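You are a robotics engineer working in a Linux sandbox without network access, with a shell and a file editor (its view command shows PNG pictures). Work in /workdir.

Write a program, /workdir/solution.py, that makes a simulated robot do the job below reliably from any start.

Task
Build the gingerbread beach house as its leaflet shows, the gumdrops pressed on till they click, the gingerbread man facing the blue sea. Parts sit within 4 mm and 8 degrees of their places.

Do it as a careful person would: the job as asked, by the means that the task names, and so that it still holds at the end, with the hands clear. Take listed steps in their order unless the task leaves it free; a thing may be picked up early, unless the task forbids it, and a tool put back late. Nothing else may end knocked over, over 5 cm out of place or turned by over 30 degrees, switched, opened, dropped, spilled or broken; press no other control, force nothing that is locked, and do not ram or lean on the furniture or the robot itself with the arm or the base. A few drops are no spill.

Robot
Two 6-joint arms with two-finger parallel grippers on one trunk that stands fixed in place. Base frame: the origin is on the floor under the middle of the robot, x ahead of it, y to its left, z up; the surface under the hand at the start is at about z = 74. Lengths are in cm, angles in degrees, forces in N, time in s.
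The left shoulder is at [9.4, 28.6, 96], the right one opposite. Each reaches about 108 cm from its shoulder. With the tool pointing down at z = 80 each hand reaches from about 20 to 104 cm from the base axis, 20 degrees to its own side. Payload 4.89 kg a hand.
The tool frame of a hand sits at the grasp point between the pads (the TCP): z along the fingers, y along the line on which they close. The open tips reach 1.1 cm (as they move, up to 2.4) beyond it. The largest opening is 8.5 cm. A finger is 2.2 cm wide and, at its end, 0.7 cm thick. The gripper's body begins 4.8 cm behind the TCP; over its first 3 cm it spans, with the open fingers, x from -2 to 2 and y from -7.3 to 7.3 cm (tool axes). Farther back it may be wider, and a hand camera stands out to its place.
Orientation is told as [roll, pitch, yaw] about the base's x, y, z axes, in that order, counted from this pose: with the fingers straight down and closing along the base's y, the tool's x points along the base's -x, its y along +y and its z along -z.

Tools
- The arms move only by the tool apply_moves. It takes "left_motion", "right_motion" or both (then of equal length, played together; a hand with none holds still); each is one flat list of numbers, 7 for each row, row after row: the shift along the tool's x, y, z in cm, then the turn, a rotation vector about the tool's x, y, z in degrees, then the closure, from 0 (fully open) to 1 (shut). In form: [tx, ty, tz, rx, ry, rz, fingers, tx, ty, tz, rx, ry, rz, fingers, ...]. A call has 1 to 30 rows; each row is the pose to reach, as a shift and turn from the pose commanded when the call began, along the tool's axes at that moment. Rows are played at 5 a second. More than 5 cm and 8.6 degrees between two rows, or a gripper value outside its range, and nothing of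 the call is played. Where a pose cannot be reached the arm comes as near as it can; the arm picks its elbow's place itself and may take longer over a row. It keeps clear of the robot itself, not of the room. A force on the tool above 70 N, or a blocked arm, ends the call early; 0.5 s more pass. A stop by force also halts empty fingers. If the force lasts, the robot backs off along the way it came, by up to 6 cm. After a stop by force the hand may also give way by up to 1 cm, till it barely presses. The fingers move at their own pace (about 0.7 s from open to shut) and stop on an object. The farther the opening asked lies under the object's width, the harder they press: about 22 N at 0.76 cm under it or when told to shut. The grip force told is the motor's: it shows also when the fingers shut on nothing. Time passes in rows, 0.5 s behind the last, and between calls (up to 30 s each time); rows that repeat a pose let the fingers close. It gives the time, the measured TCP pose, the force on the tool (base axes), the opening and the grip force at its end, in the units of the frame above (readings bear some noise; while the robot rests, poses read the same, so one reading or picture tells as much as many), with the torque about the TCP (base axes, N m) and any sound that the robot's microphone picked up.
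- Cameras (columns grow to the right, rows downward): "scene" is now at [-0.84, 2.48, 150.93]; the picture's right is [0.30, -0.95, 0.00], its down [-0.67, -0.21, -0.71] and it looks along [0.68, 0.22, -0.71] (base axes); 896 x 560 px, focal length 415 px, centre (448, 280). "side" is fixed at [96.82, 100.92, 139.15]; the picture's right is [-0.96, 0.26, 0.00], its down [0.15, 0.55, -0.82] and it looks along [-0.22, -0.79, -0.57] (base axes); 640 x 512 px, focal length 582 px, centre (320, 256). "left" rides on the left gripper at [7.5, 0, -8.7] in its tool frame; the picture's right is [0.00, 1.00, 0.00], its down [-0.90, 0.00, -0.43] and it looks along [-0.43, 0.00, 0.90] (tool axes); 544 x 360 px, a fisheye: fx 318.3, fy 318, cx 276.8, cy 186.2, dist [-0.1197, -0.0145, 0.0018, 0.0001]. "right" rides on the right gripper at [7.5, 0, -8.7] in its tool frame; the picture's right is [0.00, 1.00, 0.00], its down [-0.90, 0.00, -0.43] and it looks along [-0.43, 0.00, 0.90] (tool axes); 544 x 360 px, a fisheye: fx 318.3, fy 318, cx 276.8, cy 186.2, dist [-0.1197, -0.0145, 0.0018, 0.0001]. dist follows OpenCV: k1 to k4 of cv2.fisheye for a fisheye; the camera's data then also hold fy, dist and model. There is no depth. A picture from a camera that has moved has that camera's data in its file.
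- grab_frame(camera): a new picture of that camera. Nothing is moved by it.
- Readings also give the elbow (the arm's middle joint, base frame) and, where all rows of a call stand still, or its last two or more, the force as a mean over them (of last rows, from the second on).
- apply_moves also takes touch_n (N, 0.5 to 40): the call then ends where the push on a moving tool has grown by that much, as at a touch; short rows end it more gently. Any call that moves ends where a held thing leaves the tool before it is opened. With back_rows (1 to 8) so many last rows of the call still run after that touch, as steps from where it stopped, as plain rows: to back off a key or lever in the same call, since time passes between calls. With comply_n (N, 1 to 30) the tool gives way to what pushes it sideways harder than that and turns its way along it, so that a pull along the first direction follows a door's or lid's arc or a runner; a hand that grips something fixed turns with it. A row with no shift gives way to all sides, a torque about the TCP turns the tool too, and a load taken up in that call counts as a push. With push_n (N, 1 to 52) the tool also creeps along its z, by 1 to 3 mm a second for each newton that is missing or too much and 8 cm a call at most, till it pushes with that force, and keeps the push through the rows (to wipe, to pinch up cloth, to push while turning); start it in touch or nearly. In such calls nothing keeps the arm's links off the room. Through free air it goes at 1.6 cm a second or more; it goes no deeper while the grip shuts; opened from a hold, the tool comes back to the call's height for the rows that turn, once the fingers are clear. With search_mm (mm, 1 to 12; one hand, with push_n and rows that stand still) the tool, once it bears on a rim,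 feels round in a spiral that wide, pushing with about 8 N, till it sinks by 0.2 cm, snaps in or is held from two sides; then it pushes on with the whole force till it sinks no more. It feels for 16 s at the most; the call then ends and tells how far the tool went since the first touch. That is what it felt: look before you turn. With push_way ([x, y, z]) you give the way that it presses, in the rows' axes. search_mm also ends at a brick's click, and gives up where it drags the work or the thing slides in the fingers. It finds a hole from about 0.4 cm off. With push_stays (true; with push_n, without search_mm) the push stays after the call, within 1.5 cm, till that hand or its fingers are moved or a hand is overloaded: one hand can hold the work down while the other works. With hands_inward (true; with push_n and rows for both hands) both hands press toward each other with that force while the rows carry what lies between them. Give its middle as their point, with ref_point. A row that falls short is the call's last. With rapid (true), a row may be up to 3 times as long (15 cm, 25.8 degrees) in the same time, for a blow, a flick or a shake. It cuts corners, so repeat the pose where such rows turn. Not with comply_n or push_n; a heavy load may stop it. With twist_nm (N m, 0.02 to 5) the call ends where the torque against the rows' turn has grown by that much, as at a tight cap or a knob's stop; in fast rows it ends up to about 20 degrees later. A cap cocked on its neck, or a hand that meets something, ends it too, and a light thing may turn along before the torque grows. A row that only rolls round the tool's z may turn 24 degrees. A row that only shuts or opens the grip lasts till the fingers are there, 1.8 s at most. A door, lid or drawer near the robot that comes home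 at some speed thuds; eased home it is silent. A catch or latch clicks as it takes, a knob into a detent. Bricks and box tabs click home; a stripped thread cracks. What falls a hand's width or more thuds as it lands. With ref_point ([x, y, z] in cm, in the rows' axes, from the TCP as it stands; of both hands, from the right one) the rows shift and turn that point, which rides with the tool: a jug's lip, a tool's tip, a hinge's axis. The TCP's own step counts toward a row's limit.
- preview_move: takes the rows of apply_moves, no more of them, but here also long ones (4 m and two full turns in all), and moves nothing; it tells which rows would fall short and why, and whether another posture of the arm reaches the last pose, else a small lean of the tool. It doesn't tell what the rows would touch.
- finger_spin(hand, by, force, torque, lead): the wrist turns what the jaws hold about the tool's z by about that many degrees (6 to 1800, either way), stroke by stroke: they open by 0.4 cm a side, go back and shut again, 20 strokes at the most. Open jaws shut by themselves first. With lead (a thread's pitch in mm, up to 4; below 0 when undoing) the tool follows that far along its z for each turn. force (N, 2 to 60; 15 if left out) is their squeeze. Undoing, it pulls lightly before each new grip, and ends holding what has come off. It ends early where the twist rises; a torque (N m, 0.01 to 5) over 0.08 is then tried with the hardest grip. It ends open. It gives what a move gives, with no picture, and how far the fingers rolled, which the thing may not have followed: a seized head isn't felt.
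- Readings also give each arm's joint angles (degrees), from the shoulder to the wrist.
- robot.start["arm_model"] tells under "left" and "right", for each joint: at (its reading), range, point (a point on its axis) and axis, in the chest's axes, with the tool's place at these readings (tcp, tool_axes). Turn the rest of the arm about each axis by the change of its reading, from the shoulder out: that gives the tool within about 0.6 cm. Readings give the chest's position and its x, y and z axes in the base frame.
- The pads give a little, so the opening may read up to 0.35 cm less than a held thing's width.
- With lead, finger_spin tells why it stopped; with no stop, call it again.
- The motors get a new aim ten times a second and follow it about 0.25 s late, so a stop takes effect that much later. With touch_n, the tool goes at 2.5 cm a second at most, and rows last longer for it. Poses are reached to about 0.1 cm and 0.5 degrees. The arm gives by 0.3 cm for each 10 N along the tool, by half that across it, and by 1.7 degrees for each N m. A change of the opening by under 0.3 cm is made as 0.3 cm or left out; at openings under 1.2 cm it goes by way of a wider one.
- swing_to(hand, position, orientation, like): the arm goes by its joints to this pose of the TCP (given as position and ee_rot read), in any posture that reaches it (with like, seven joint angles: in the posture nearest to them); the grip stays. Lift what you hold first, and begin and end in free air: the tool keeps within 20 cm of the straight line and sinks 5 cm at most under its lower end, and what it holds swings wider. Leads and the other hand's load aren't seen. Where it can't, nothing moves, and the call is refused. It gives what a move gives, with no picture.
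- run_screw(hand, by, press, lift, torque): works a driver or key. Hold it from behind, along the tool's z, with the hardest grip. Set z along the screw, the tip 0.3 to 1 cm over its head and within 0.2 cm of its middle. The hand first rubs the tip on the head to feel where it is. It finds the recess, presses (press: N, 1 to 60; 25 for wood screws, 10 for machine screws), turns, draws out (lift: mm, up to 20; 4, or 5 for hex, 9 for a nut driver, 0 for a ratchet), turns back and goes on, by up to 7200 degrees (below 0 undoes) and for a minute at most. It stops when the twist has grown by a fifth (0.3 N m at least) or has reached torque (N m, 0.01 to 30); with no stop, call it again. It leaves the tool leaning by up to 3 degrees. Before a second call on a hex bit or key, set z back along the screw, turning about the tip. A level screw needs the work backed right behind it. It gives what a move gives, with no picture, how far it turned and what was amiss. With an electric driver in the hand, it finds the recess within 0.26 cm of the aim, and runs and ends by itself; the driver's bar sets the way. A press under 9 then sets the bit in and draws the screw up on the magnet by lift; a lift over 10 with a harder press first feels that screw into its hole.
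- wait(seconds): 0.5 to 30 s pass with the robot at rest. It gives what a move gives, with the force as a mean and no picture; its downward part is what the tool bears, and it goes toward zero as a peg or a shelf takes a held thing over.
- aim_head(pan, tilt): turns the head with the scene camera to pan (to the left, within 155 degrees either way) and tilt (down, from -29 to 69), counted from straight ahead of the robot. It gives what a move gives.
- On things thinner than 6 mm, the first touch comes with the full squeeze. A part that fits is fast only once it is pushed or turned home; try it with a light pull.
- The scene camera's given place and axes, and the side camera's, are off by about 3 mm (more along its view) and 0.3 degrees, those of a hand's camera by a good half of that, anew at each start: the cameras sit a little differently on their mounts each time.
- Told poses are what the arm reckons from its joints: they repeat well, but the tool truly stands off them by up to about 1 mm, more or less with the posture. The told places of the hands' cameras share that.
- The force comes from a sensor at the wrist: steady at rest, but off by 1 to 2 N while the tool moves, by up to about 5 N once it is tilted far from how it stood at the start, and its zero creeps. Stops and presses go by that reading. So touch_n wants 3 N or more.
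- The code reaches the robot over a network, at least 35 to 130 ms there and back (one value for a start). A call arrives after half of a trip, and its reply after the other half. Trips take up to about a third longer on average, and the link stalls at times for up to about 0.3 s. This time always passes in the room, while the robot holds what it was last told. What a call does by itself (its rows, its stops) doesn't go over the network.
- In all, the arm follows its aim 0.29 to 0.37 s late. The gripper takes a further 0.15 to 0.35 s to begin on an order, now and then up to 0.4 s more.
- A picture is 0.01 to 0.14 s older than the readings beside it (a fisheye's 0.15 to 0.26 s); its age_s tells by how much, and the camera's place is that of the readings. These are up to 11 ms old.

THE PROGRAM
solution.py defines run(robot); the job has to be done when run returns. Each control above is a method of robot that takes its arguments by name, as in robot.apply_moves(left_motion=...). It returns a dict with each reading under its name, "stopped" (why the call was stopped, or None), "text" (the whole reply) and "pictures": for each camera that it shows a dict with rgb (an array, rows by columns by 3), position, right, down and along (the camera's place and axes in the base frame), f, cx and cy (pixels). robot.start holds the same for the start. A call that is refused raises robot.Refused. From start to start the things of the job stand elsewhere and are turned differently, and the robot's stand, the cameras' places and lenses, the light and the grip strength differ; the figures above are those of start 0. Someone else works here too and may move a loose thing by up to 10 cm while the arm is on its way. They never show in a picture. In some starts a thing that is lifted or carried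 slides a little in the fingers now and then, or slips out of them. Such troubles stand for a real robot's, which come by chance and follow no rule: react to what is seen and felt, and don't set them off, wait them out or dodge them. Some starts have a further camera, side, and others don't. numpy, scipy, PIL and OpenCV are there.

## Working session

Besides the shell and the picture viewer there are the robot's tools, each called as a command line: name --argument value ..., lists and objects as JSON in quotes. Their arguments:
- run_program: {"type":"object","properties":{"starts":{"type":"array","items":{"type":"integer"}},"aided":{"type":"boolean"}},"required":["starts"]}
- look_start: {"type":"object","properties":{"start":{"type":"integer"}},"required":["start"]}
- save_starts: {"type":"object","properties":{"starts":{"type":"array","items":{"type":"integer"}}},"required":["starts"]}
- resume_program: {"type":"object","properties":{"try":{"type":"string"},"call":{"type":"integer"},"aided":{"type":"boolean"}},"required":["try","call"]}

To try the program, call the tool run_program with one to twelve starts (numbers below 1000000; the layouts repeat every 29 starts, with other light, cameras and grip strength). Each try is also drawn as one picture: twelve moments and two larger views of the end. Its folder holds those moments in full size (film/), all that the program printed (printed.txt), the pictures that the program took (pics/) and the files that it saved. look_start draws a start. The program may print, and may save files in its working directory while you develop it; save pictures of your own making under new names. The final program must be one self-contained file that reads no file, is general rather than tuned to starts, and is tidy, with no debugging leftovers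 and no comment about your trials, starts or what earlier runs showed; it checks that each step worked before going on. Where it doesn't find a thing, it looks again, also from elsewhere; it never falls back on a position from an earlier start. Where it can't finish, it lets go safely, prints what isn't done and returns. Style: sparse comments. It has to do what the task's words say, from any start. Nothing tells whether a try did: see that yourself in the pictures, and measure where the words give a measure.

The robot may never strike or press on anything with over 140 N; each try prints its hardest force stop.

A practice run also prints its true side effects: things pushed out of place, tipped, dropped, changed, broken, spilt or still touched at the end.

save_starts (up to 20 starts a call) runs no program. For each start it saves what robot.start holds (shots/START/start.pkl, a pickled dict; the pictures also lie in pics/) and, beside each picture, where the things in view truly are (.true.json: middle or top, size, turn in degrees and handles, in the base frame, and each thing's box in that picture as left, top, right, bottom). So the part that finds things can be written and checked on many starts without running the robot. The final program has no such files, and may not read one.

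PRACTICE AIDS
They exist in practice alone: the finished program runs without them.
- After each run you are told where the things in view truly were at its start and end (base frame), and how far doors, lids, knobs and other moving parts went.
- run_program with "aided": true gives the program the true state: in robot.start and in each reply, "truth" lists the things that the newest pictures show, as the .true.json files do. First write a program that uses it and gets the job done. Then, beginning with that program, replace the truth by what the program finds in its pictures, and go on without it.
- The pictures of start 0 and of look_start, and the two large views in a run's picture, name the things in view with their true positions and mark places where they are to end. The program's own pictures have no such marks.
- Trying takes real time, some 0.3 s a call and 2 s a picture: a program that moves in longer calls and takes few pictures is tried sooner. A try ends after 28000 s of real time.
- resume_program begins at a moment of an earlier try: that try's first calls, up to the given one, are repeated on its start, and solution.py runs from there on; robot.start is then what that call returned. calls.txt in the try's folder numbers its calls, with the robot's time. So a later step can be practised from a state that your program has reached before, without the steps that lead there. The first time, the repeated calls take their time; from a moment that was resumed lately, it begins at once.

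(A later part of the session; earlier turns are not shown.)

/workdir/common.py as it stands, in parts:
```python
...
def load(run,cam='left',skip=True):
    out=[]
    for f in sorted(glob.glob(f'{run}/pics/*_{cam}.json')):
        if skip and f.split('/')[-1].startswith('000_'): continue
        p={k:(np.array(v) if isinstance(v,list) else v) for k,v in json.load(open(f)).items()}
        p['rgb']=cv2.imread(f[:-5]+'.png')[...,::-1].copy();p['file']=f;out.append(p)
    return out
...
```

```bash
cd /workdir && cat src/40_plan.py src/50_task.py
```

```text
# ---------------------------------------------------------------- choosing grasps

TILTS = (0, 8, -8, 14, -14, 20, -20, 26, -26, 32, -32, 38, -38, 44, -44, 50, -50, 56, -56)
SPARE, BACK = 1.2, 3.5
COMFORT = np.array([0.2, 0.7, 0.9, 0.9, 1.2, 1.2, 1.5, 1.5, 1.8])
PAD = np.array(list(itertools.product(np.linspace(-1.1, 1.1, 12), np.linspace(0, 3.7, 38))))


def backed(pose, by):
    return shifted(pose, -by * pose[:3, 2])


def grasp_pose(band, width, yaw, tilt):
    """The tool pose, over a part's origin, whose pads cover the band of heights evenly."""
    sin, cos = np.sin(np.radians(tilt)), np.cos(np.radians(tilt))
    tip = band[0] + 1.1 * abs(sin)
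    ahead, heights = PAD[:, 0] * cos - PAD[:, 1] * sin, tip + PAD[:, 0] * sin + PAD[:, 1] * cos
    return frame(yaw=yaw) @ tool((-ahead[heights < band[1]].mean(), 0, tip), 0, tilt) @ frame((0, 0, -tip_depth(width)))


def grasps(kind, pose):
    """All grasps from which a part can be stood upright, as (tool pose in its frame, width)."""
    if pose[2, 2] > 0.6:
        widths = {yaw: kind.widths[None] for yaw in range(0, 360, 15)} if None in kind.widths else kind.widths
        return [(grasp_pose(kind.band, width, yaw, tilt), width) for yaw, width in widths.items() for tilt in TILTS]
    if not kind.flank or pose[2, 2] < -0.6:
        return []
    height, width = kind.flank
    underside = np.degrees(np.arctan2(-pose[2, 1], -pose[2, 0]))
    if kind.symmetry:
        underside = 90 * np.sign(underside)
    tilts = (58, 64) if kind.top < 3 else (40, 46, 52, 58)
    return [(frame(yaw=underside) @ tool((kind.girth - 0.1, 0, height), 0, tilt) @ frame((1.1, 0, -tip_depth(width)), turn), width)
            for tilt in tilts for turn in (0, 180)]


def end_grasps(kind, pose):
    """Grasps of a short round part that lies on its side, by its two ends."""
    if kind.symmetry or kind.top > 3 or abs(pose[2, 2]) > 0.6:
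        return []
    middle, across = apply(pose, kind.middle), np.degrees(np.arctan2(pose[1, 2], pose[0, 2])) + 90
    return [(inverse(pose) @ frame(middle) @ grasp_pose((-0.45, 0.5), kind.top, across + turn, tilt), kind.top)
            for turn in (0, 180) for tilt in TILTS[:7]]


def turns(kind):
    count = kind.symmetry or 24
    return [frame(yaw=360 * i / count) for i in range(count)]


class Site:
    """Rates tool poses near some spots: reach, lean, and room on the way down.

    things and clutter are points to keep clear of; floor gives the ground's height under points.
    """

    def __init__(self, things, clutter, floor, spots, rise):
        cloud = np.concatenate([things, clutter])
        self.cloud = cloud[cKDTree(spots).query(cloud)[0] < 24]
        self.things, self.floor, self.rise, self.costs = things[::4], floor, rise, {}
        self.ground = floor(things).max()

    def cost(self, pose, opening):
        key = (np.round(pose, 2) + 0.0).tobytes()
        if key not in self.costs:
            self.costs[key] = self.rate(pose, opening)
        return self.costs[key]

    def rate(self, pose, opening):
        top = shifted(pose, self.rise * UP)
        if not (reachable(pose) and reachable(top)) or pose[2, 2] > -0.4:
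            return np.inf
        tips = fingertips(pose, opening)
        if (tips[:, 2] < self.floor(tips) - 0.05).any():
            return np.inf
        rooms = np.full(len(COMFORT), 2.0)
        rooms[-1] = min(height_over(pose, opening, self.ground)[1] - 0.5, wrist_room(pose, self.things, self.ground + 4))
        hover = backed(top, BACK)
        for passed in (pose, backed(pose, 2.5), backed(pose, 5), top, backed(top, BACK / 2), hover, shifted(hover, 3 * UP)):
            rooms = np.minimum(rooms, clearances(passed, opening, self.cloud))
            if rooms.min() <= 0.1:
                return np.inf
        stretch, _, roll = posture(top)
        tightness = (np.maximum(1 - rooms / COMFORT, 0) ** 2).max()
        low_camera = max(-pose[2, 0] - 0.45, 0)
        return (leaning(pose) / 30) ** 2 + 4 * low_camera + 8 * tightness + max(stretch - 78, 0) / 3 + abs(roll) / 200


def best_grasp(options, own, pose, places, here, there):
    """The cheapest (cost, grasp, width, place) that works both where the part is and where it goes."""
    rated = []
    for grasp, width in options:
        if clearances(grasp, width + SPARE, own).min() > 0.08:
            rated.append((here.cost(pose @ grasp, width + SPARE), grasp, width))
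    best = (np.inf, None, None, None)
    for cost, grasp, width in sorted(rated, key=lambda entry: entry[0]):
        if cost >= best[0]:
            break
        for place in places:
            total = cost + there.cost(place @ grasp, width + SPARE)
            if total < best[0]:
                best = (total, grasp, width, place)
    return best


# ---------------------------------------------------------------- the workshop: finding and moving things


class Part:
    """A part where it was last seen; below floor it is hidden, and it comes free when lifted by sunk."""

    def __init__(self, kind, pose, share, floor):
        self.kind, self.pose, self.share, self.floor = kind, pose, share, floor
        self.home = pose if floor else None
        self.sunk = max(floor - self.cloud()[:, 2].min(), 0)
        self.step, self.lost = None, False

    def cloud(self):
        return apply(self.pose, self.kind.cloud)

    def middle(self):
        return apply(self.pose, self.kind.middle)


class Workshop:
    """Knows where things are and moves the hand among them."""

    def __init__(self, robot):
        self.robot = robot
        self.hand = Hand(robot, "left")
        self.mount = inverse(self.hand.pose) @ View(robot.start["pictures"]["left"]).told
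        self.fix, self.balance = np.eye(4), 1.0
        self.ground = 74.9
        self.board = self.mat = self.held = self.in_hand = None
        self.parts, self.fixed, self.clutter = [], [np.zeros((1, 3))], np.zeros((0, 3))

    def things(self, but=None):
        return np.concatenate(self.fixed + [part.cloud() for part in self.parts if part is not but and not part.lost])

    def floor(self, points):
        return self.ground - MAT * (outside_by(self.mat, points) > 0.1)

    def site(self, but, spots, rise):
        return Site(self.things(but), self.clutter, self.floor, np.array(spots), rise)

    # ---- moving

    def room_check(self):
        """A test of whether the hand and its load have room at a pose."""
        things, opening = self.things(self.held), max(self.hand.opening, self.hand.width)
        cloud = np.concatenate([things, self.clutter])
        tree = cKDTree(cloud)
        load = apply(self.in_hand, self.held.kind.cloud[::3]) if self.held else np.zeros((0, 3))

        def clear(pose):
            carried = apply(pose, load)
            return (min(height_over(pose, opening, self.ground)) > 1.0 and clearances(pose, opening, cloud).min() > 1.0
                    and wrist_room(pose, things[::4], self.ground + 4) > 0 and (carried[:, 2] > self.ground + 1.5).all()
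                    and np.isinf(tree.query(carried, distance_upper_bound=1.5)[0]).all())

        return clear

    def go(self, poses, **options):
        """Follows the poses; any stop is a setback."""
        done = self.hand.follow(poses, **options)
        self.check_hold()
        if not done:
            raise Setback("the hand was stopped on its way")

    def check_hold(self):
        if self.held and not self.hand.holds():
            part, self.held = self.held, None
            part.pose, part.lost = self.hand.pose @ self.in_hand, True
            raise Setback(f"the {part.kind.name} left the fingers")

    def travel(self, goal):
        """Goes up, across and down, no higher than the things on the way call for."""
        start, clear = self.hand.pose, self.room_check()
        for lift in np.arange(0, 27, 1.5):
            level = min(start[2, 3], goal[2, 3]) + lift
            first, last = (within_reach(shifted(pose, max(level - pose[2, 3], 0) * UP)) for pose in (start, goal))
            if all(clear(within_reach(pose)) for pose in between(first, last, 1.5)):
                break
        rise = between(start, first, 3) if difference(start, first)[0] > 0.01 else []
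        self.go(rise + [within_reach(pose) for pose in between(first, last, 4)] + between(last, goal, 2.5) + [goal])

    # ---- looking

    def snap(self):
        view = View(self.robot.grab_frame(camera="left")["pictures"]["left"], self.balance)
        view.pose = view.told @ self.fix
        view.hide_fingers(view.told @ inverse(self.mount), self.hand.width)
        return view

    def look_from(self, pose):
        clear = self.room_check()
        for _ in range(20):
            pose = within_reach(pose)
            if clear(pose):
                break
            pose = shifted(pose, UP)
        self.travel(pose)
        return self.snap()

    def look_at(self, point, yaw, distance, tilt=0):
        """Takes a picture with the camera aimed at the point."""
        for more in range(0, 22, 3):
            pose = tool((0, 0, 0), yaw, tilt + more * np.sign(np.cos(np.radians(yaw))))
            pose = shifted(pose, point - apply(pose @ self.mount, (0, 0, distance)))
            if reachable(pose, 0.5):
                break
        return self.look_from(pose)

    def beside(self, pose):
        """A pose some way to the side, for a second view of what lies under this one."""
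        clear = self.room_check()
        sides = [shifted(pose @ frame((0, y, 0)), 2 * UP) for y in (-8, 8)]
        return min(sides, key=lambda side: (not reachable(side), not clear(side), difference(side, self.hand.pose)[0]))

    def spot_board(self, slices):
        slices.free[outside_by(self.mat, slices.points) > 0] = 0
        matches = slices.find(BOARD, frame((0, 0, self.ground + BOARD.stand)))
        if not matches:
            raise Trouble("the board is not in sight")
        return matches[0][1]

    def glance(self):
        """Finds the mat and the board roughly, with the head's camera."""
        view = View(self.robot.grab_frame(camera="scene")["pictures"]["scene"])
        balance_on_mat([view])
        slices = Slices([view], frame((75, 20, 0)), 100, 120, 0.5)
        self.mat = slices.mat(self.ground)
        return self.spot_board(slices)

    def find_board(self):
        """Finds the board and calibrates the hand's camera on it; gives the views taken."""
        Hand(self.robot, "right").move(tool((40, -40, 110), 0))
        self.travel(tool((40, 55, 110), 0))
        board = self.glance()
        for _ in range(3):
            aimed = board
            views = [self.look_at(apply(aimed, (3.6, -0.8, 0)), yaw, distance, tilt) for yaw, distance, tilt in (
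                (100, 24, 0), (55, 23, -10), (5, 23, 0), (-45, 22, -15), (-45, 27, 15), (-100, 23, 0), (-150, 24, -10))]
            self.balance *= balance_on_mat(views)
            board = self.spot_board(Slices(views, aimed, 64, 64))
            sand = apply(board, np.insert(np.mgrid[-3:3:0.5, -3:3:0.5].reshape(2, -1).T, 2, 0, 1))
            self.balance *= balance_on(views, SAND, np.concatenate([pick(view.rgb, view.project(sand))[:, 0] for view in views]))
            board = refine(BOARD.openings, board, views, freedom(1.5, (0, 0, 5)), 1.2)[0]
            board, fix, share = calibrate(board, views)
            log('board', board[:3, 3], heading(board), fix[:3, 3], share, difference(aimed, board))
            if share > 0.8 and difference(aimed, board)[0] < 5:
                self.board, self.fix, self.ground = board, fix, board[2, 3] - BOARD.stand
                self.fixed = [apply(board, BOARD.cloud)]
                return views
        raise Trouble("the board was not found")

    def scan_mat(self, views=()):
        """Looks the whole mat over from three directions."""
        sides = np.roll(self.mat, -1, 0) - self.mat
        lengths = np.linalg.norm(sides, axis=1)
        long = sides[lengths.argmax()]
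        centre = frame((*self.mat.mean(0), self.ground), np.degrees(np.arctan2(long[1], long[0])))
        if centre[0, 1] < 0:
            centre = centre @ frame(yaw=180)
        length, width, views = lengths.max(), lengths.min(), list(views)
        spots = [(0.4, 0.25, 0), (0.35, -0.3, 0), (0.1, -0.1, 0), (-0.25, -0.25, 0)]
        spots += [(x, y, 90) for y, order in ((0.25, 1), (-0.25, -1)) for x in np.linspace(0.4, -0.4, 5)[::order]]
        spots += [(0.42, -0.25, 180), (0.3, 0.25, 180), (0.05, -0.3, 180), (-0.3, -0.35, 180), (-0.35, -0.05, 180), (-0.3, 0.2, 180)]
        for x, y, turn in spots:
            views.append(self.look_at(apply(centre, (x * length, y * width, 0)), (heading(centre) + turn + 180) % 360 - 180, 29))
        return Slices(views, centre, length + 14, width + 14), length, width

    def sightings(self, kind, slices, rests, count):
        """The likeliest parts of a kind in the slices that are not known yet; rests pairs poses with floors."""
        matches = [(*match, floor) for rest, floor in rests for match in slices.find(kind, rest, count + 3)]
        rated = []
        for score, pose, floor in sorted(matches, key=lambda match: -match[0])[:count + 1 + 2 * len(rests)]:
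            views = nearest_views(slices.views, apply(pose, kind.middle), 7)
            if len(views) >= 2:
                pose, share = settle(kind, pose, views, floor)
                rated.append((score * share ** 2, Part(kind, pose, share, floor)))
        log('sightings', kind.name, [(round(float(m), 2), round(float(p.share), 2)) for m, p in rated])
        found = []
        for merit, part in sorted(rated, key=lambda entry: -entry[0]):
            known = [other for other in self.parts + found if other.kind is kind and not other.lost]
            if part.share > 0.5 and all(np.linalg.norm(other.middle() - part.middle()) > 1.2 + kind.girth for other in known):
                found.append(part)
        if kind is MAN:
            for part in found[:count]:
                part.pose = face_forward(part.pose, nearest_views(slices.views, part.middle(), 14))
                part.home = part.pose if part.floor else None
        return found[:count]

    def as_packed(self, kind):
        return frame((0, 0, self.ground + kind.stand)), 0.0 if kind.holder is None else self.ground + min(HOLDER + 0.15, kind.top + 0.4)

    def survey(self, views):
        """Finds the parts of the kit and what stands round the mat."""
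        slices, length, width = self.scan_mat(views)
        self.mat = slices.mat(self.ground)
        slices.free[outside_by(self.mat, slices.points) > 6] = 0
        slices.exclude(self.fixed[0])
        for kind in (DECK, ROOF, PALM, GABLE, WALL, SURFBOARD, TRUNK, MAN, STILT, RIDGE, RED_DROP, GREEN_DROP):
            for part in self.sightings(kind, slices, [self.as_packed(kind)], sum(step.kind is kind for step in STEPS)):
                log('found', kind.name, part.share, unkit(part.pose[:3, 3]), heading(part.pose), leaning(part.pose))
                self.parts.append(part)
                slices.exclude(part.cloud())
                if part.home is not None:
                    self.fixed.append(apply(part.home, kind.holder))
        self.map_clutter(Slices(slices.views, slices.centre, length + 40, width + 40, 1.0), width)

    def map_clutter(self, slices, width):
        """Whatever is not bare table beside and behind the mat counts as tall."""
        for part in self.parts:
            slices.exclude(part.cloud(), 2.0)
        behind = apply(inverse(slices.centre), slices.points)[..., 1] > 3 - width / 2
        taken = (slices.cut("sand", self.ground - MAT) < 0.45) & (outside_by(self.mat, slices.points) > 1)
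        depth = ndimage.distance_transform_edt(ndimage.binary_opening(taken & behind & (slices.free > 0), iterations=2))
        self.clutter = np.concatenate([
            slices.points[(depth >= ring) & (depth < ring + 1.2)] * [1, 1, 0] + (self.ground + height) * UP
            for height in range(0, 33, 2) for ring in [max(1, (height - 6) / 2.5)]])

    def search(self, kind, part=None):
        """Looks for a missing part round where it last was, then all over the mat; tells whether it is found."""
        self.hand.opening = FULL_OPENING
        levels = [self.ground - MAT, self.ground, self.board[2, 3]]
        if any(other.kind is DECK and other.step for other in self.parts):
            levels.append(self.board[2, 3] + FLOOR)
        rests = [(shifted(rest, level * UP), 0.0) for rest in kind.rests() for level in levels]
        if kind.holder is not None:
            rests.append(self.as_packed(kind))
        found, views = [], []
        if part:
            spot = np.array([*part.middle()[:2], self.ground + 1])
            ways = [(70, 0), (15, 10), (-15, -15), (-70, 0), (-125, 0)]
            views = [self.look_at(spot, yaw, 28, tilt) for yaw, tilt in ways[::1 if tool_angles(self.hand.pose)[0] > -30 else -1]]
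            found = self.sightings(kind, Slices(views, frame(spot), 44, 44), rests, 1)
        found = found or self.sightings(kind, self.scan_mat(views)[0], rests, 1)
        if not found:
            return False
        if part:
            self.parts.remove(part)
            found[0].home = part.home
        log('refound', kind.name, found[0].share, unkit(found[0].middle()), heading(found[0].pose), leaning(found[0].pose))
        self.parts.append(found[0])
        return True
```

```bash
cd /workdir && cat src/60_build.py; cat exp/log.py exp/run1.py exp/fake.py exp/t12.py exp/sum.sh exp/r.sh build.py
```

```text
# ---------------------------------------------------------------- building

PECKS = [(0, 0), (0.13, 0), (-0.13, 0), (0.07, 0.12), (-0.07, -0.12), (-0.07, 0.12), (0.07, -0.12), (0.26, 0), (-0.26, 0),
         (0.2, 0.13), (-0.2, -0.13), (-0.2, 0.13), (0.2, -0.13), (0, 0.24), (0, -0.24), (0.4, 0), (-0.4, 0)]


class Builder(Workshop):
    """Carries the leaflet's steps out."""

    def base_of(self, step):
        return next((part for part in self.parts if part.kind is step.base and part.step), None)

    def frame_of(self, step):
        """The board's frame as the part that carries this step tells it."""
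        base = self.base_of(step)
        if base is None:
            return self.board
        if base.kind is DECK:
            told = base.pose @ inverse(base.step.place)
            return frame((*told[:2, 3], self.board[2, 3]), heading(self.board) + (heading(told) - heading(self.board) + 90) % 180 - 90)
        top = (0, 0, base.kind.top)
        return shifted(self.board, (apply(base.pose, top) - apply(self.board @ base.step.place, top)) * [1, 1, 0])

    # ---- planning

    def plan(self, part, places, rim, options=None):
        here = self.site(part, [part.middle()], part.sunk + 0.5)
        there = self.site(part, [place[:3, 3] for place in places], rim + 1.2)
        return best_grasp(options or grasps(part.kind, part.pose), part.kind.cloud, part.pose, places, here, there)

    def free_places(self, part, pose):
        """Roomy places on the mat, within easy reach, for a part that lies as in pose."""
        kind = part.kind
        rest = kind.rests()[0 if pose[2, 2] > 0.6 else -1]
        if pose[2, 2] <= 0.6:
            rest = rest @ frame(yaw=np.degrees(np.arctan2(pose[2, 0], pose[2, 1])))
        tree = cKDTree(self.things(part)[:, :2])
        outline = kind.cloud[::len(kind.cloud) // 60 + 1]
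        grid = itertools.product(*(np.arange(lo, hi, 2.5) for lo, hi in zip(self.mat.min(0), self.mat.max(0))))
        rated = []
        for spot in (spot for spot in grid if outside_by(self.mat, np.array(spot)) < -2):
            for yaw in range(0, 360, 30):
                place = frame((*spot, self.ground), yaw) @ rest
                points = apply(place, outline)
                room = min(tree.query(points[:, :2])[0].min(), 2 - outside_by(self.mat, points).max(), 4.0)
                far = np.linalg.norm(place[:2, 3] - SHOULDER[:2])
                if room > 0.8:
                    rated.append((max(far - 80, 0) / 8 + np.linalg.norm(place[:2, 3] - pose[:2, 3]) / 25 - room, place))
        return [place for _, place in sorted(rated, key=lambda entry: entry[0])[:36]]

    # ---- handling

    def fetch(self, part, grasp, width):
        """Looks closely at a part, grips it and lifts it clear."""
        hand, kind = self.hand, part.kind
        over = apply(grasp, [(0, 0, tip_depth(width))])[0]
        over = ((over - kind.cloud) @ grasp[:3, 2])[np.linalg.norm(kind.cloud - over, axis=1) < 4].max()
        hand.opening = max(width + SPARE, 3.5)
        hover = within_reach(backed(part.pose @ grasp, over + 3))
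        views = [self.look_from(self.beside(hover))]
        self.travel(hover)
        views.append(self.snap())
        level = leaning(part.pose) < 2
        pose, share = refine(kind.shapes, part.pose, views, freedom((0.3, 0.3, 0.1), (0.2, 0.2, 2) if level else 3),
                             0.35, frame(part.middle()), part.floor)
        log('relook', share, agreement(kind, pose, views[-1], part.floor), part.share, pose[:3, 3] - part.pose[:3, 3], rotation_vector(pose @ inverse(part.pose)))
        if min(share, agreement(kind, pose, views[-1], part.floor)) < 0.68 * part.share:
            part.lost = True
            raise Setback(f"the {kind.name} is not where it was")
        part.pose, goal = pose, pose @ grasp
        hand.opening = width + SPARE
        self.go(between(hand.pose, backed(goal, over + 0.8), 1.5) + [backed(goal, over + 0.8)])
        hand.follow([backed(goal, by) for by in np.arange(over + 0.3, 0, -0.5)] + [goal] * 2, touch_n=5)
        log('at grasp', (goal - hand.pose)[:3, 3])
        if difference(hand.pose, goal)[0] < 0.35:
            hand.grip(max(width - kind.squeeze, 0))
        if not (hand.holds() and abs(hand.width - width + 0.08) < 0.3) or hand.stopped:
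            part.lost = True
            raise Setback(f"the fingers missed the {kind.name}")
        self.held, self.in_hand = part, inverse(hand.pose) @ part.pose
        self.in_hand[1, 3] = inverse(grasp)[1, 3]
        log.watch = kind.name
        top = shifted(hand.pose, (part.sunk + 0.5) * UP)
        part.floor, part.sunk, clear = 0.0, 0.0, within_reach(backed(top, BACK))
        self.go(between(hand.pose, top, 0.6) + between(top, clear, 1.5))

    def hover_over(self, place, rim):
        """Carries the held part over its place; a flat one is measured anew in the fingers."""
        kind = self.held.kind
        self.travel(within_reach(backed(shifted(place @ inverse(self.in_hand), (rim + 1.2) * UP), BACK)))
        view = self.snap()
        if kind.girth > 2:
            carried = view.told @ inverse(self.mount)
            pose, share = refine(kind.shapes, carried @ self.in_hand, [view], freedom((0.3, 0.08, 0.3), (0.7, 3, 0.7)),
                                 0.6, carried @ frame((0, 0, 2)), squash=0.03)
            slid, turned = difference(carried @ self.in_hand, pose)
            log('in hand', share, (inverse(carried) @ pose - self.in_hand)[:3, 3], rotation_vector(inverse(carried) @ pose @ inverse(self.in_hand)))
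            if share > 0.6 and (slid > 0.25 or turned > 2):
                self.in_hand = inverse(carried) @ pose
        return view

    def lower(self, place, rim):
        """Feels the held part down into its place; gives how far short it stopped, or None on the rim."""
        hand = self.hand
        seat = place @ inverse(self.in_hand)
        ahead = unit(np.cross(seat[:3, 1], UP))
        # The grip narrows the deck, so that it may drop over its pins only when let go.
        entered = max(min(rim, 2.4) - 0.35, 0.3) if rim and self.held.kind is not DECK else np.inf

        def sink(offset, start, end, step, first=()):
            heights = np.linspace(start, end, int((start - end) / step) + 2)
            hand.follow([*first] + [shifted(seat, offset + height * UP) for height in heights], touch_n=4)
            self.check_hold()
            return hand.pose[2, 3] - seat[2, 3]

        self.go(between(hand.pose, shifted(seat, (rim + 1.2) * UP), 0.5), touch_n=6)
        short, blocks = sink(0, rim + 1.0, rim + 0.3, 0.25), 0
        for along, across in PECKS:
            offset = along * ahead + across * np.cross(UP, ahead)
            if along or across:
                raised, before = shifted(hand.pose, 0.4 * UP), short
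                short = sink(offset, short + 0.4, -0.4, 0.2, [raised, raised])
                blocks += short > before + 0.2
                short = min(short, before) if short > before + 0.2 else short
            elif not hand.stopped:
                short = sink(offset, short, -0.4 * (rim > 0 or self.held.kind is not RIDGE), 0.2)
            log('short', (along, across), short, (hand.pose - seat)[:2, 3])
            if short < entered or blocks >= 2:
                return short
        self.go(between(hand.pose, shifted(seat, (rim + 1.2) * UP), 0.5))
        return None

    def release(self, place, floor, sunk):
        hand, part = self.hand, self.held
        tips = apply(hand.pose, (0, 0, tip_depth(hand.width)))
        part.pose, part.floor, part.sunk, self.held = place, floor, sunk, None
        log.watch = None
        cloud = part.cloud()
        over = ((tips - cloud) @ hand.pose[:3, 2])[np.linalg.norm(cloud - tips, axis=1) < 4].max(initial=0)
        hand.grip(hand.width + 0.1 + SPARE)
        clear = backed(hand.pose, over + 3)
        self.go([within_reach(pose) for pose in between(hand.pose, clear, 1.2) + [clear] * 2])

    def put_aside(self):
        """Puts the held part back in its holder or down on the mat."""
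        part = self.held
        pose = self.hand.pose @ self.in_hand
        for places, rim in (([] if part.home is None else [part.home @ turn for turn in turns(part.kind)], HOLDER),
                            (self.free_places(part, pose), 0)):
            if places:
                site = self.site(part, [place[:3, 3] for place in places], rim + 1.2)
                cost, place = min(((site.cost(place @ inverse(self.in_hand), self.hand.width + SPARE), place) for place in places),
                                  key=lambda entry: entry[0])
                if cost < np.inf and self.set_down(place, rim):
                    return
        raise Trouble(f"there is no place to put the {part.kind.name} down")

    def set_down(self, place, rim):
        self.hover_over(place, rim)
        if self.lower(place, rim) is None:
            return False
        self.release(place, self.as_packed(self.held.kind)[1] if rim else 0.0, rim)
        return True

    def press(self, part, high, forces):
        """Presses on a part's top with the shut fingers, harder till it clicks; gives how high it then stands."""
        hand = self.hand
        top, rise = apply(part.pose, (0, 0, part.kind.top)), max(high, 0.5) + 1.2
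        site = self.site(part, [top], rise)
        poses = [tool(top, yaw, tilt) @ frame((0, 0, -tip_depth(0))) for yaw in range(-180, 180, 15) for tilt in TILTS[:7]]
        goal = min(poses, key=lambda pose: site.cost(pose, 0.0) + np.linalg.norm(tool_angles(pose) - tool_angles(hand.pose)) / 90)
        hand.opening = 0.0
        self.travel(shifted(goal, rise * UP))
        touched = not hand.move(shifted(goal, -0.5 * UP), step=0.25, rest=1, touch_n=4)
        for force in forces:
            if touched and "snap" not in hand.heard:
                hand.push_down(force)
        high = hand.pose[2, 3] - goal[2, 3]
        log('pressed', high, hand.heard)
        self.go([within_reach(shifted(hand.pose, up * UP)) for up in (0.5, 1.2, 2.5)])
        hand.opening = 3.5
        self.go([within_reach(shifted(hand.pose, 1.5 * UP))] * 4)
        return high

    def fit_placed(self, part, views):
        """Fits a part near where it was left; tells whether it is seen there."""
        kind = part.kind
        pose, share = refine(kind.shapes, part.pose, views, freedom(0.4, (3, 3, 3 if kind.symmetry else 0)), 0.5,
                             frame(part.middle()), part.floor)
        log('placed', share, (apply(pose, kind.middle) - part.middle()) @ self.board[:3, :3], rotation_vector(pose @ inverse(part.pose)) @ self.board[:3, :3])
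        return pose, share

    def inspect(self, part, place, views):
        """Checks that a part sits in its place, from more sides where the views leave doubt."""
        kind = part.kind
        for more in (2, 0):
            pose, part.share = self.fit_placed(part, views)
            off = np.linalg.norm(apply(pose, kind.middle) - apply(place, kind.middle))
            fits = off < 0.4 and difference(place, pose)[1] < 7
            if part.share > 0.6:
                part.pose = pose
            if fits and part.share > 0.45:
                return
            yaw = tool_angles(self.hand.pose)[0]
            views = views + [self.look_at(part.middle(), (yaw + turn + 180) % 360 - 180, 22) for turn in (70, -70)[:more]]
        part.lost = part.share <= 0.6
        if not part.lost or self.search(kind, part):
            raise Setback(f"the {kind.name} does not sit in its place")
        part.lost = False
        print(f"The {kind.name} cannot be made out in its place, nor anywhere else.")

    # ---- the steps

    def choose(self, step):
        """The free part that is easiest to bring to the step's place, with its plan."""
        missing = [(part.kind, part) for part in self.parts if part.lost]
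        if not any(part.kind is step.kind and not part.step for part in self.parts):
            missing.append((step.kind, None))
        for kind, part in missing:
            if not self.search(kind, part):
                raise Trouble(f"the {kind.name} is nowhere to be seen")
        places = [shifted(self.frame_of(step) @ step.place, step.drop * UP) @ turn for turn in turns(step.kind)]
        plans = [(part, self.plan(part, places, step.rim)) for part in self.parts if part.kind is step.kind and not part.step]
        return min(plans, key=lambda entry: entry[1][0])

    def rearrange(self, part):
        """Moves a part that cannot go straight to its place into its holder or onto a free spot."""
        kind = part.kind
        tries = [(self.free_places(part, part.pose), 0, grasps(kind, part.pose) + end_grasps(kind, part.pose))]
        if part.home is not None and leaning(part.pose) > 45:
            tries.insert(0, ([part.home @ turn for turn in turns(kind) + [frame(yaw=180)]], HOLDER, None))
        for places, rim, options in tries:
            _, grasp, width, place = self.plan(part, places, rim, options) if places else (0, None, 0, None)
            if grasp is not None:
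                log('\nSTEP rearrange', kind.name, unkit(part.middle()), unkit(place[:3, 3]), tool_angles(part.pose @ grasp), tool_angles(place @ grasp))
                self.fetch(part, grasp, width)
                if not self.set_down(place, rim):
                    raise Setback(f"the {kind.name} did not go into its holder")
                return
        raise Trouble(f"the {kind.name} cannot be gripped where it lies")

    def attempt(self, step):
        """Tries a step once; tells whether it is done."""
        kind = step.kind
        part, (cost, grasp, width, place) = self.choose(step)
        if grasp is None:
            self.rearrange(part)
            return False
        log('\nSTEP', kind.name, cost, unkit(part.pose[:3, 3]), tool_angles(part.pose @ grasp), tool_angles(place @ grasp))
        self.fetch(part, grasp, width)
        self.hand.heard = ""
        view = self.hover_over(place, step.rim)
        if step.base is BOARD:
            board, share = refine(BOARD.openings, self.board, [view], freedom((0.05, 0.05, 0), (0, 0, 0.1)), 0.25, frame(place[:3, 3]))
            log('board again', share, (board @ inverse(self.board) @ place - place)[:3, 3])
            if share > 0.4:
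                place = board @ inverse(self.board) @ place
        short = self.lower(place, step.rim)
        if short is None:
            raise Setback(f"the {kind.name} did not go into its place")
        place = shifted(place, -step.drop * UP)
        self.release(place, self.board[2, 3] + FLOOR * (step.base is DECK) - 0.01, step.rim)
        if kind in (RED_DROP, GREEN_DROP):
            short = self.press(part, short, (12, 18, 26, 36, 48))
        elif step.rim and short > 0.3:
            short = self.press(part, short, (6,))
        if step.rim and short > 0.4:
            part.pose = shifted(place, short * UP)
        if "snap" not in self.hand.heard or kind not in (RED_DROP, GREEN_DROP):
            self.inspect(part, place, [self.snap(), self.look_from(self.beside(self.hand.pose))])
        part.step = step
        return True

    def recover(self):
        """Frees the hand after a setback."""
        hand = self.hand
        if self.held:
            hand.move(within_reach(shifted(hand.pose, 2 * UP)), step=0.5, touch_n=8)
            self.check_hold()
            self.put_aside()
        else:
            hand.grip(max(hand.opening, hand.width + SPARE))
            hand.move(within_reach(backed(hand.pose, 4)), step=1.0)

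    def build(self):
        self.survey(self.find_board())
        for step in STEPS:
            upset = False
            for _ in range(7):
                try:
                    if upset:
                        self.recover()
                    upset = False
                    if self.attempt(step):
                        break
                except Setback as why:
                    print(f"Trying again: {why}.")
                    log('SETBACK', why)
                    upset = True
            else:
                raise Trouble(f"the {step.kind.name} would not go into its place")


import time,traceback
LOG=open('log.txt','w')
def fmt(x):
    if isinstance(x,(list,tuple)) and x and all(isinstance(a,(float,np.floating)) for a in x): x=np.array(x)
    return str((np.round(x,2)+0.).tolist()).replace(' ','') if isinstance(x,(np.ndarray,np.floating,float)) else str(x)
def log(*a):
    LOG.write(' '.join(map(fmt,a))+'\n');LOG.flush()
log.watch=None
def kit(u,v,z):
    k=np.sqrt(.5);return np.array([80-k*u+k*v,25-k*u-k*v,z])
def unkit(X):
    k=np.sqrt(.5);X=np.asarray(X,float);return np.stack([-k*(X[...,0]-80)-k*(X[...,1]-25),k*(X[...,0]-80)-k*(X[...,1]-25),X[...,2]],-1)
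class Spy:
    def __init__(s,r):
        s.r=r;s.start=r.start;s.Refused=r.Refused;s.n=0;s.truth=r.start.get('truth',[]);s.t0=time.time();s.pics=0
    def __getattr__(s,k):
        def f(**kw):
            o=getattr(s.r,k)(**kw);s.n+=1
            T=o.get('truth') or []
            if T: s.truth=T
            if k=='grab_frame':
                s.pics+=1;log(f'  #{s.n} pic',kw['camera'],s.pics);return o
            side='right' if 'right_motion' in kw else 'left'
            rows=len(kw.get(side+'_motion',[]))//7;x=''
            if log.watch and T:
                roll,pitch,yaw=o[side+'_ee_rot'];P=frame(o[side+'_position'],yaw,pitch,roll)@DOWNWARD
                C=[t for t in T if log.watch.split()[-1] in t['name']]
                if C:
                    t=min(C,key=lambda t:np.linalg.norm(t['centre']-P[:3,3]));x=f"held {fmt(apply(inverse(P),t['centre']))} y{t['yaw']-round(yaw):.0f} t{t['tilt']}"
            st=o['stopped'] or ''
            st='TOUCH'+st.split()[3] if 'changed by as much' in st else st[:90]
            log(f'  #{s.n} t{o["clock"]:.0f}/{time.time()-s.t0:.0f}',side[0]*(side=='right')+str(rows),''.join(f'{a[0]}{b}' for a,b in kw.items() if 'motion' not in a and a!='push_way'),unkit(o[side+'_position']),'F',np.round(o.get(side+'_mean force',o[side+'_force']),1),'w',o[side+'_grip_width'],o[side+'_finger_force'],st,'HEARD '+str(o['heard']) if 'heard' in o else '',x)
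            return o
        return f
def run(robot):
    robot=Spy(robot);b=Builder(robot)
    try: b.build()
    except Trouble as e: log('TROUBLE',e);print('TROUBLE',e)
    except Exception: log(traceback.format_exc());raise
    b.travel(tool((60,25,105),-45));robot.grab_frame(camera='scene')
    for t in robot.truth: log('END',t['name'],unkit(t['centre'])-[-5.55,9.32,0],t['yaw'],t['tilt'])
# survey + planner dry run on saved pictures
import sys,os;sys.path.insert(0,'/workdir');sys.path.insert(0,'/workdir/exp')
from t8 import *
import sol as S
def fmt(x):
    if isinstance(x,(list,tuple)) and x and all(isinstance(a,(float,np.floating)) for a in x): x=np.array(x)
    return str((np.round(x,2)+0.).tolist()).replace(' ','') if isinstance(x,(np.ndarray,np.floating,float)) else str(x)
def lg(*a):
    if os.environ.get('V') or a[0]=='icing': print(' '.join(map(fmt,a)))
S.log=lg;S.unkit=unkit
cal=pickle.load(open('exp/cal.pkl','rb'))
K={s.kind.name:s.kind for s in S.STEPS}
def builder(s,fresh=False):
    b=S.Builder.__new__(S.Builder);b.held=None;b.snags=[]
    if s not in cal:
        run=sorted(r for r in glob.glob(f'runs/*_start{s}') if len(glob.glob(r+'/pics/*left.png'))>26 and open(r+'/log.txt').read().count('found deck'))[-1]
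        L,B,view=loadrun(run);w=view(2,8.5);cal[s]=(B,inverse(w.told)@w.pose);pickle.dump(cal,open('exp/cal.pkl','wb'))
    b.board,fix=cal[s];b.ground=b.board[2,3]-1.6
    b.parts=[];b.fixed=[apply(b.board,BOARD.cloud)];f=f'exp/state{s}.pkl'
    if os.path.exists(f) and not fresh:
        P,b.fixed,b.mat,b.clutter=pickle.load(open(f,'rb'));b.parts=[S.Part(K[n],p,sh,fl) for n,p,sh,fl in P];return b
    if s<128: V=views(f'runs/008_start{s}',b.board)
    else:
        run=sorted(r for r in glob.glob(f'runs/*_start{s}') if len(glob.glob(r+'/pics/*left.png'))>26 and open(r+'/log.txt').read().count('found deck'))[-1]
        L,B,view=loadrun(run);V=[view(n,8.5) for n in range(2,29)]
    for v in V: v.pose=v.told@fix
    c=b.board@frame((4,-9.3,0));c[2,3]=b.ground
    b.mat=Slices(V,c,84,48).mat(b.ground)
    sides=np.roll(b.mat,-1,0)-b.mat;L=np.linalg.norm(sides,axis=1);long=sides[L.argmax()]
    c=frame((*b.mat.mean(0),b.ground),np.degrees(np.arctan2(long[1],long[0])))
    if c[0,1]<0: c=c@frame(yaw=180)
    b.scan_mat=lambda v:(Slices(V,c,L.max()+14,L.min()+14),L.max(),L.min())
    b.survey(V)
    pickle.dump(([(p.kind.name,p.pose,p.share,p.floor) for p in b.parts],b.fixed,b.mat,b.clutter),open(f,'wb'));return b
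if __name__=='__main__':
  for s in map(int,sys.argv[1:]):
    t=time.time();b=builder(s,os.environ.get('F'));out=[];print(s,'survey',round(time.time()-t),len(b.parts),'minshare',round(min(p.share for p in b.parts),2),[(p.kind.name[:5],round(leaning(p.pose))) for p in b.parts if leaning(p.pose)>3]);t=time.time()
    for st in S.STEPS:
        p,(cost,g,w,goal)=b.choose(st);kind=st.kind
        if g is None:
            pl=b.free_places(p,p.pose);c2,g2,_,goal2=b.plan(p,pl,0,S.grasps(kind,p.pose)+S.end_grasps(kind,p.pose))
            out.append(kind.name+f' NONE({c2:.1f})');goal=b.board@st.place
        else: out.append(f"{kind.name[:4]} {cost:.1f} {np.round(tool_angles(p.pose@g)[:2]).astype(int).tolist()}>{np.round(tool_angles(goal@g)[:2]).astype(int).tolist()}".replace(', ',','))
        p.pose=goal;p.step=st
    print(s,len(b.clutter),round(time.time()-t),' | '.join(out))
from fake import *
def diag(b,p,opts,n=6):
    site=b.site(p,[p.middle()],p.sunk+.5);R=[]
    for g,w in opts:
        P=p.pose@g;top=shifted(P,site.rise*UP);hov=backed(top,BACK);o=w+SPARE
        rooms=np.min([clearances(q,o,site.cloud) for q in (P,backed(P,2.5),backed(P,5),top,backed(top,BACK/2),hov,shifted(hov,3*UP))],0)
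        tips=fingertips(P,o);v=[clearances(g,o,p.kind.cloud).min()-.08,REACH-posture(top)[0],REACH-posture(P)[0],(168-abs(posture(top)[2]))/10,(tips[:,2]-b.floor(tips)).min()+.05,height_over(P,o,site.ground)[1]-.6,wrist_room(P,site.things,site.ground+4)-.1,(-P[2,2]-.4)*10,rooms.min()-.1]
        R.append((min(v),np.round(tool_angles(P)).tolist(),w,np.round(v,1).tolist(),int(rooms.argmin())))
    print(p.kind.name,unkit(p.middle()).round(1),'own reachT reachP roll floor ground wrist lean room')
    for r in sorted(R,key=lambda r:-r[0])[:n]: print('  ',round(r[0],2),*r[1:])
if __name__=='__main__':
    b=builder(157);p=[p for p in b.parts if p.kind is DECK][0];diag(b,p,grasps(DECK,p.pose))
    b=builder(153);b.parts=[p for p in b.parts if p.kind is not STILT]
    for p in b.parts:
        if 'gum' in p.kind.name and (leaning(p.pose)>45 or unkit(p.middle())[0]>25): diag(b,p,grasps(p.kind,p.pose)+end_grasps(p.kind,p.pose))
    print(unkit(np.c_[b.mat,np.zeros(4)]).round(2).tolist())
    b=builder(146);print(unkit(np.c_[b.mat,np.zeros(4)]).round(2).tolist())
#!/bin/bash
# one line per step
grep -E "^STEP|^short|^placed|^pressed|^in hand|^relook|^board again|SETBACK|TROUBLE|^refound|Error" $1/log.txt | awk '/^STEP/{printf "\n%s %s:",substr($2,1,6),substr($3,1,5);next} /^short/{n=split($0,a," ");printf " s%s",a[n-1];next} /^relook/{printf " R%s/%s/%s",$2,$3,$4;next} /^board again/{next} /^placed/{printf " P%s%s",$2,$3;next} /^pressed/{printf " p%s%s",$2,$3;next} /^in hand/{printf " H%s%s%s",$3,$4,$5;next} {printf " | %s",$0}';echo
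#!/bin/bash
cd /workdir; f=$1; shift; PYTHONPATH=/workdir:/workdir/exp:$PYTHONPATH python3 exp/$f.py "$@"
import sys,glob
# usage: build.py [extra files...]; 'upto=NN' limits the modules
upto=99;extra=[];out='solution.py'
for a in sys.argv[1:]:
    if a.startswith('upto='): upto=int(a[5:])
    elif a.startswith('out='): out=a[4:]
    else: extra.append(a)
fs=[f for f in sorted(glob.glob('src/[0-9]*.py')) if int(f[4:6])<=upto]
open(out,'w').write((''.join(open(f).read() for f in fs+extra)).rstrip()+'\n')
```

```bash
cd /workdir && ls runs | tail -12 && ls runs/015_start157 && ls shots | tr '\n' ' ' && cat exp/t8.py | head -60 && python3 build.py out=sol.py && exp/r.sh t12
```

```text
012_start151
012_start152
013_start148
014_start148
015_start146
015_start148
015_start150
015_start151
015_start153
015_start155
015_start156
015_start157
calls.txt
film
film.png
log.txt
pics
printed.txt
solution.py
0 1 10 11 12 13 14 15 16 17 18 19 2 20 21 22 23 24 25 26 27 28 29 3 30 4 5 58 6 7 8 9 from off import *
import re
KIND={s.kind.name:s.kind for s in STEPS}
def loadrun(run):
    L=open(run+'/log.txt').read().split('\n');b=[l for l in L if l.startswith('board [')][0].split();B=frame(eval(b[1]),float(b[2]))
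    V=[View(cm.pic(run,n)) for n in range(2,9)]
    X=apply(B,np.insert(np.mgrid[-3:3:0.5,-3:3:0.5].reshape(2,-1).T,2,0,1));bal=SAND/np.median([pick(w.rgb,w.project(X)) for w in V],axis=(0,1,2))
    for w in V: w.rgb*=bal;w.hide_fingers(w.told@inverse(MOUNT0),8.5)
    B,fix,_=calibrate(B,V)
    def view(n,width):
        w=View(cm.pic(run,n),bal);w.pose=w.told@fix;w.tool=w.told@inverse(MOUNT0);w.hide_fingers(w.tool,width);return w
    return L,B,view
def blocks(L): return ['STEP '+b for b in '\n'.join(L).split('\nSTEP ')[1:]]
def pics(blk): return list(map(int,re.findall(r'pic left (\d+)',blk)))
deck [-29.5  13.1  76. ] own reachT reachP roll floor ground wrist lean room
   -2.08 [134.0, 38.0, -0.0] 2.8 [0.3, -2.1, -2.1, 3.9, 1.1, 3.2, 8.8, 3.9, -0.8] 6
   -2.1 [-46.0, -38.0, 0.0] 2.8 [0.3, -2.1, -2.1, 11.7, 1.1, 2.7, 8.8, 3.9, -2.1] 7
   -2.1 [-46.0, -44.0, 0.0] 2.8 [0.3, -1.1, -1.2, 11.8, 1.1, 1.3, 4.8, 3.2, -2.1] 7
   -2.1 [-46.0, -50.0, 0.0] 2.8 [0.3, -0.6, -0.6, 12.0, 1.1, -0.1, 3.0, 2.4, -2.1] 7
   -2.22 [134.0, 44.0, -0.0] 2.8 [0.3, -1.1, -1.2, 3.8, 1.1, 2.9, 4.8, 3.2, -2.2] 6
   -2.51 [-46.0, -56.0, 0.0] 2.8 [0.3, -0.4, -0.4, 12.3, 1.0, -1.5, 0.1, 1.6, -2.5] 6
red gumdrop [26.6 -2.5 75.8] own reachT reachP roll floor ground wrist lean room
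   -0.14 [0.0, 56.0, 0.0] 1.75 [0.6, 5.9, 5.9, 15.9, 0.4, 1.6, 5.4, 1.6, -0.1] 3
   -0.18 [-60.0, -8.0, 0.0] 1.75 [0.5, 32.1, 32.2, 12.6, 0.4, 3.4, 16.5, 5.9, -0.2] 4
   -0.21 [30.0, 26.0, 0.0] 1.75 [0.5, 22.2, 22.3, 12.8, 0.4, 3.0, 15.0, 5.0, -0.2] 2
   -0.21 [-150.0, -26.0, -0.0] 1.75 [0.5, 22.2, 22.3, 2.8, 0.4, 3.0, 15.0, 5.0, -0.2] 2
   -0.22 [30.0, 32.0, 0.0] 1.75 [0.5, 20.5, 20.6, 13.1, 0.4, 2.8, 13.6, 4.5, -0.2] 1
   -0.22 [-150.0, -32.0, -0.0] 1.75 [0.5, 20.5, 20.6, 2.5, 0.4, 2.8, 13.6, 4.5, -0.2] 1
green gumdrop [ 12.5 -18.3  74.8] own reachT reachP roll floor ground wrist lean room
   0.13 [167.0, 30.0, 0.0] 1.75 [0.5, 51.9, 51.8, 0.4, 0.1, 1.7, 8.0, 4.7, 1.9] 0
   0.13 [-13.0, -30.0, -0.0] 1.75 [0.5, 51.9, 51.8, 15.2, 0.1, 1.7, 8.0, 4.7, 1.9] 0
   0.12 [167.0, 36.0, 0.0] 1.75 [0.6, 53.6, 53.5, 0.4, 0.1, 1.4, 5.5, 4.1, 1.9] 0
   0.12 [-13.0, -36.0, -0.0] 1.75 [0.6, 53.6, 53.5, 15.2, 0.1, 1.4, 5.5, 4.1, 1.9] 0
   -0.19 [-103.0, -20.0, 0.0] 1.65 [0.5, 38.0, 38.1, 5.4, -0.2, 2.4, 15.6, 5.4, 1.9] 0
   -0.19 [77.0, 20.0, 0.0] 1.65 [0.5, 38.0, 38.1, 10.2, -0.2, 2.4, 15.6, 5.4, 1.9] 0
[[33.02, -16.76, 0.0], [33.04, 16.99, 0.0], [-36.46, 17.04, 0.0], [-36.48, -16.71, 0.0]]
[[32.9, -16.51, 0.0], [32.91, 16.99, 0.0], [-36.59, 17.02, 0.0], [-36.6, -16.48, 0.0]]
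```

View /workdir/runs/015_start157/film.png

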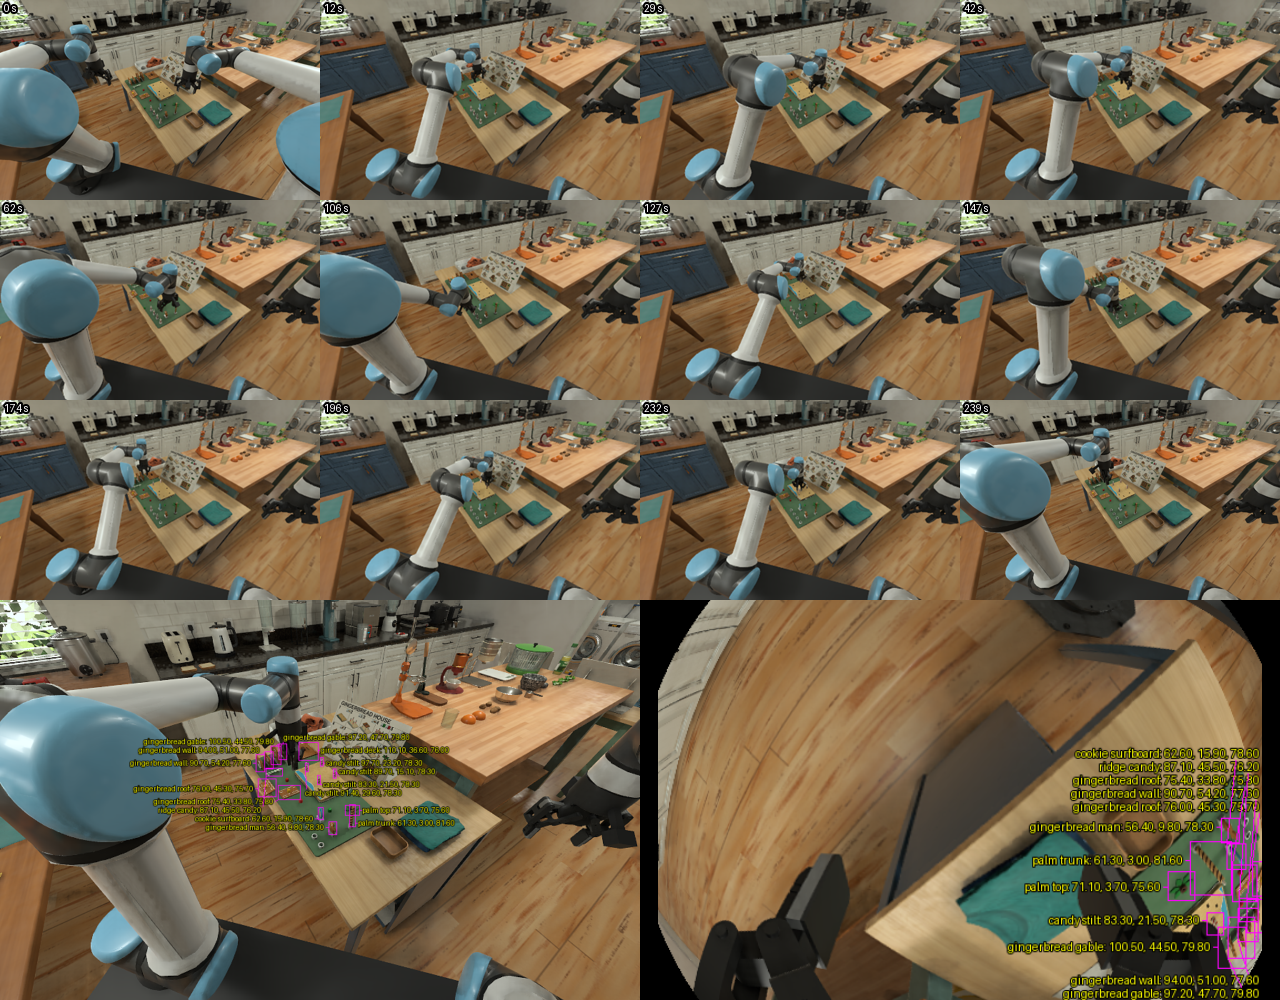

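```bash
cd /workdir && ls shots/12 shots/12/pics; cat exp/off.py | head -50; python3 - <<'E'
import json,numpy as np,glob
k=np.sqrt(.5)
for s in range(29):
    f=glob.glob(f'shots/{s}/pics/*scene.true.json')[0]
    T=json.load(open(f))
    if s==0: print(type(T), (T if isinstance(T,list) else list(T.values())[0])[0])
    break
E
```

```text
shots/12:
pics
start.pkl

shots/12/pics:
000_left.json
000_left.png
000_left.true.json
000_right.json
000_right.png
000_right.true.json
000_scene.json
000_scene.png
000_scene.true.json
000_side.json
000_side.png
000_side.true.json
import sys,pickle,glob,json,time;sys.path.insert(0,'/workdir')
import common as cm
from common import kit,unkit,load,tile,save
from sol import *
np.set_printoptions(suppress=True,linewidth=200)
MOUNT0=frame((7.51,0,-8.75));MOUNT0[:3,:3]=np.array([[0,1,0],[-.9026,0,-.4305],[-.4305,0,.9026]]).T
def truth(s):
    T={}
    for f in glob.glob(f'shots/{s%29}/pics/*.true.json'):
        for t in json.load(open(f))['things']: T[(t['name'],tuple(t['centre']))]=t
    return list(T.values())
def views(run,B,opening=8.5):
    P=load(run);V=[View(p) for p in P]
    X=apply(B,np.array([[x,y,0] for x in np.linspace(-3,3,7) for y in np.linspace(-3,3,7)]))
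    ref=np.median(np.concatenate([pick(v.rgb,v.project(X))[:,0] for v in V[-7:]]),0)
    V=[View(p,SAND/ref) for p in P]
    for v in V: v.hide_fingers(v.told@inverse(MOUNT0),opening)
    return V
def draw(v,items,half=None,scale=3,reach=.2):
    im=np.clip(v.rgb,0,255).astype(np.uint8);im[v.usable==0]=im[v.usable==0]//2+30
    im=cv2.resize(im,None,fx=scale,fy=scale,interpolation=cv2.INTER_CUBIC)
    for shapes,T in items:
        X,m,s,w,bl=edge_offsets(v,shapes,T,reach)
        if not len(X): continue
        for a,b,k,z in zip(v.project(X),v.project(X+m*s[:,None]),w,bl):
            cv2.circle(im,tuple(np.round((a+.5)*scale-.5).astype(int).tolist()),1,(255,0,255) if k>0 else (255,255,255) if z else (0,0,255),-1)
            if k>0: cv2.circle(im,tuple(np.round((b+.5)*scale-.5).astype(int).tolist()),1,(0,255,255),-1)
    if half:
        c=(v.project(items[0][1][:3,3]+[0,0,half[1]])+.5)*scale;im=cv2.getRectSubPix(im,(half[0]*2,half[0]*2),tuple(c.tolist()))
    return imTraceback (most recent call last):
  File "<stdin>", line 6, in <module>
TypeError: 'float' object is not subscriptable
```

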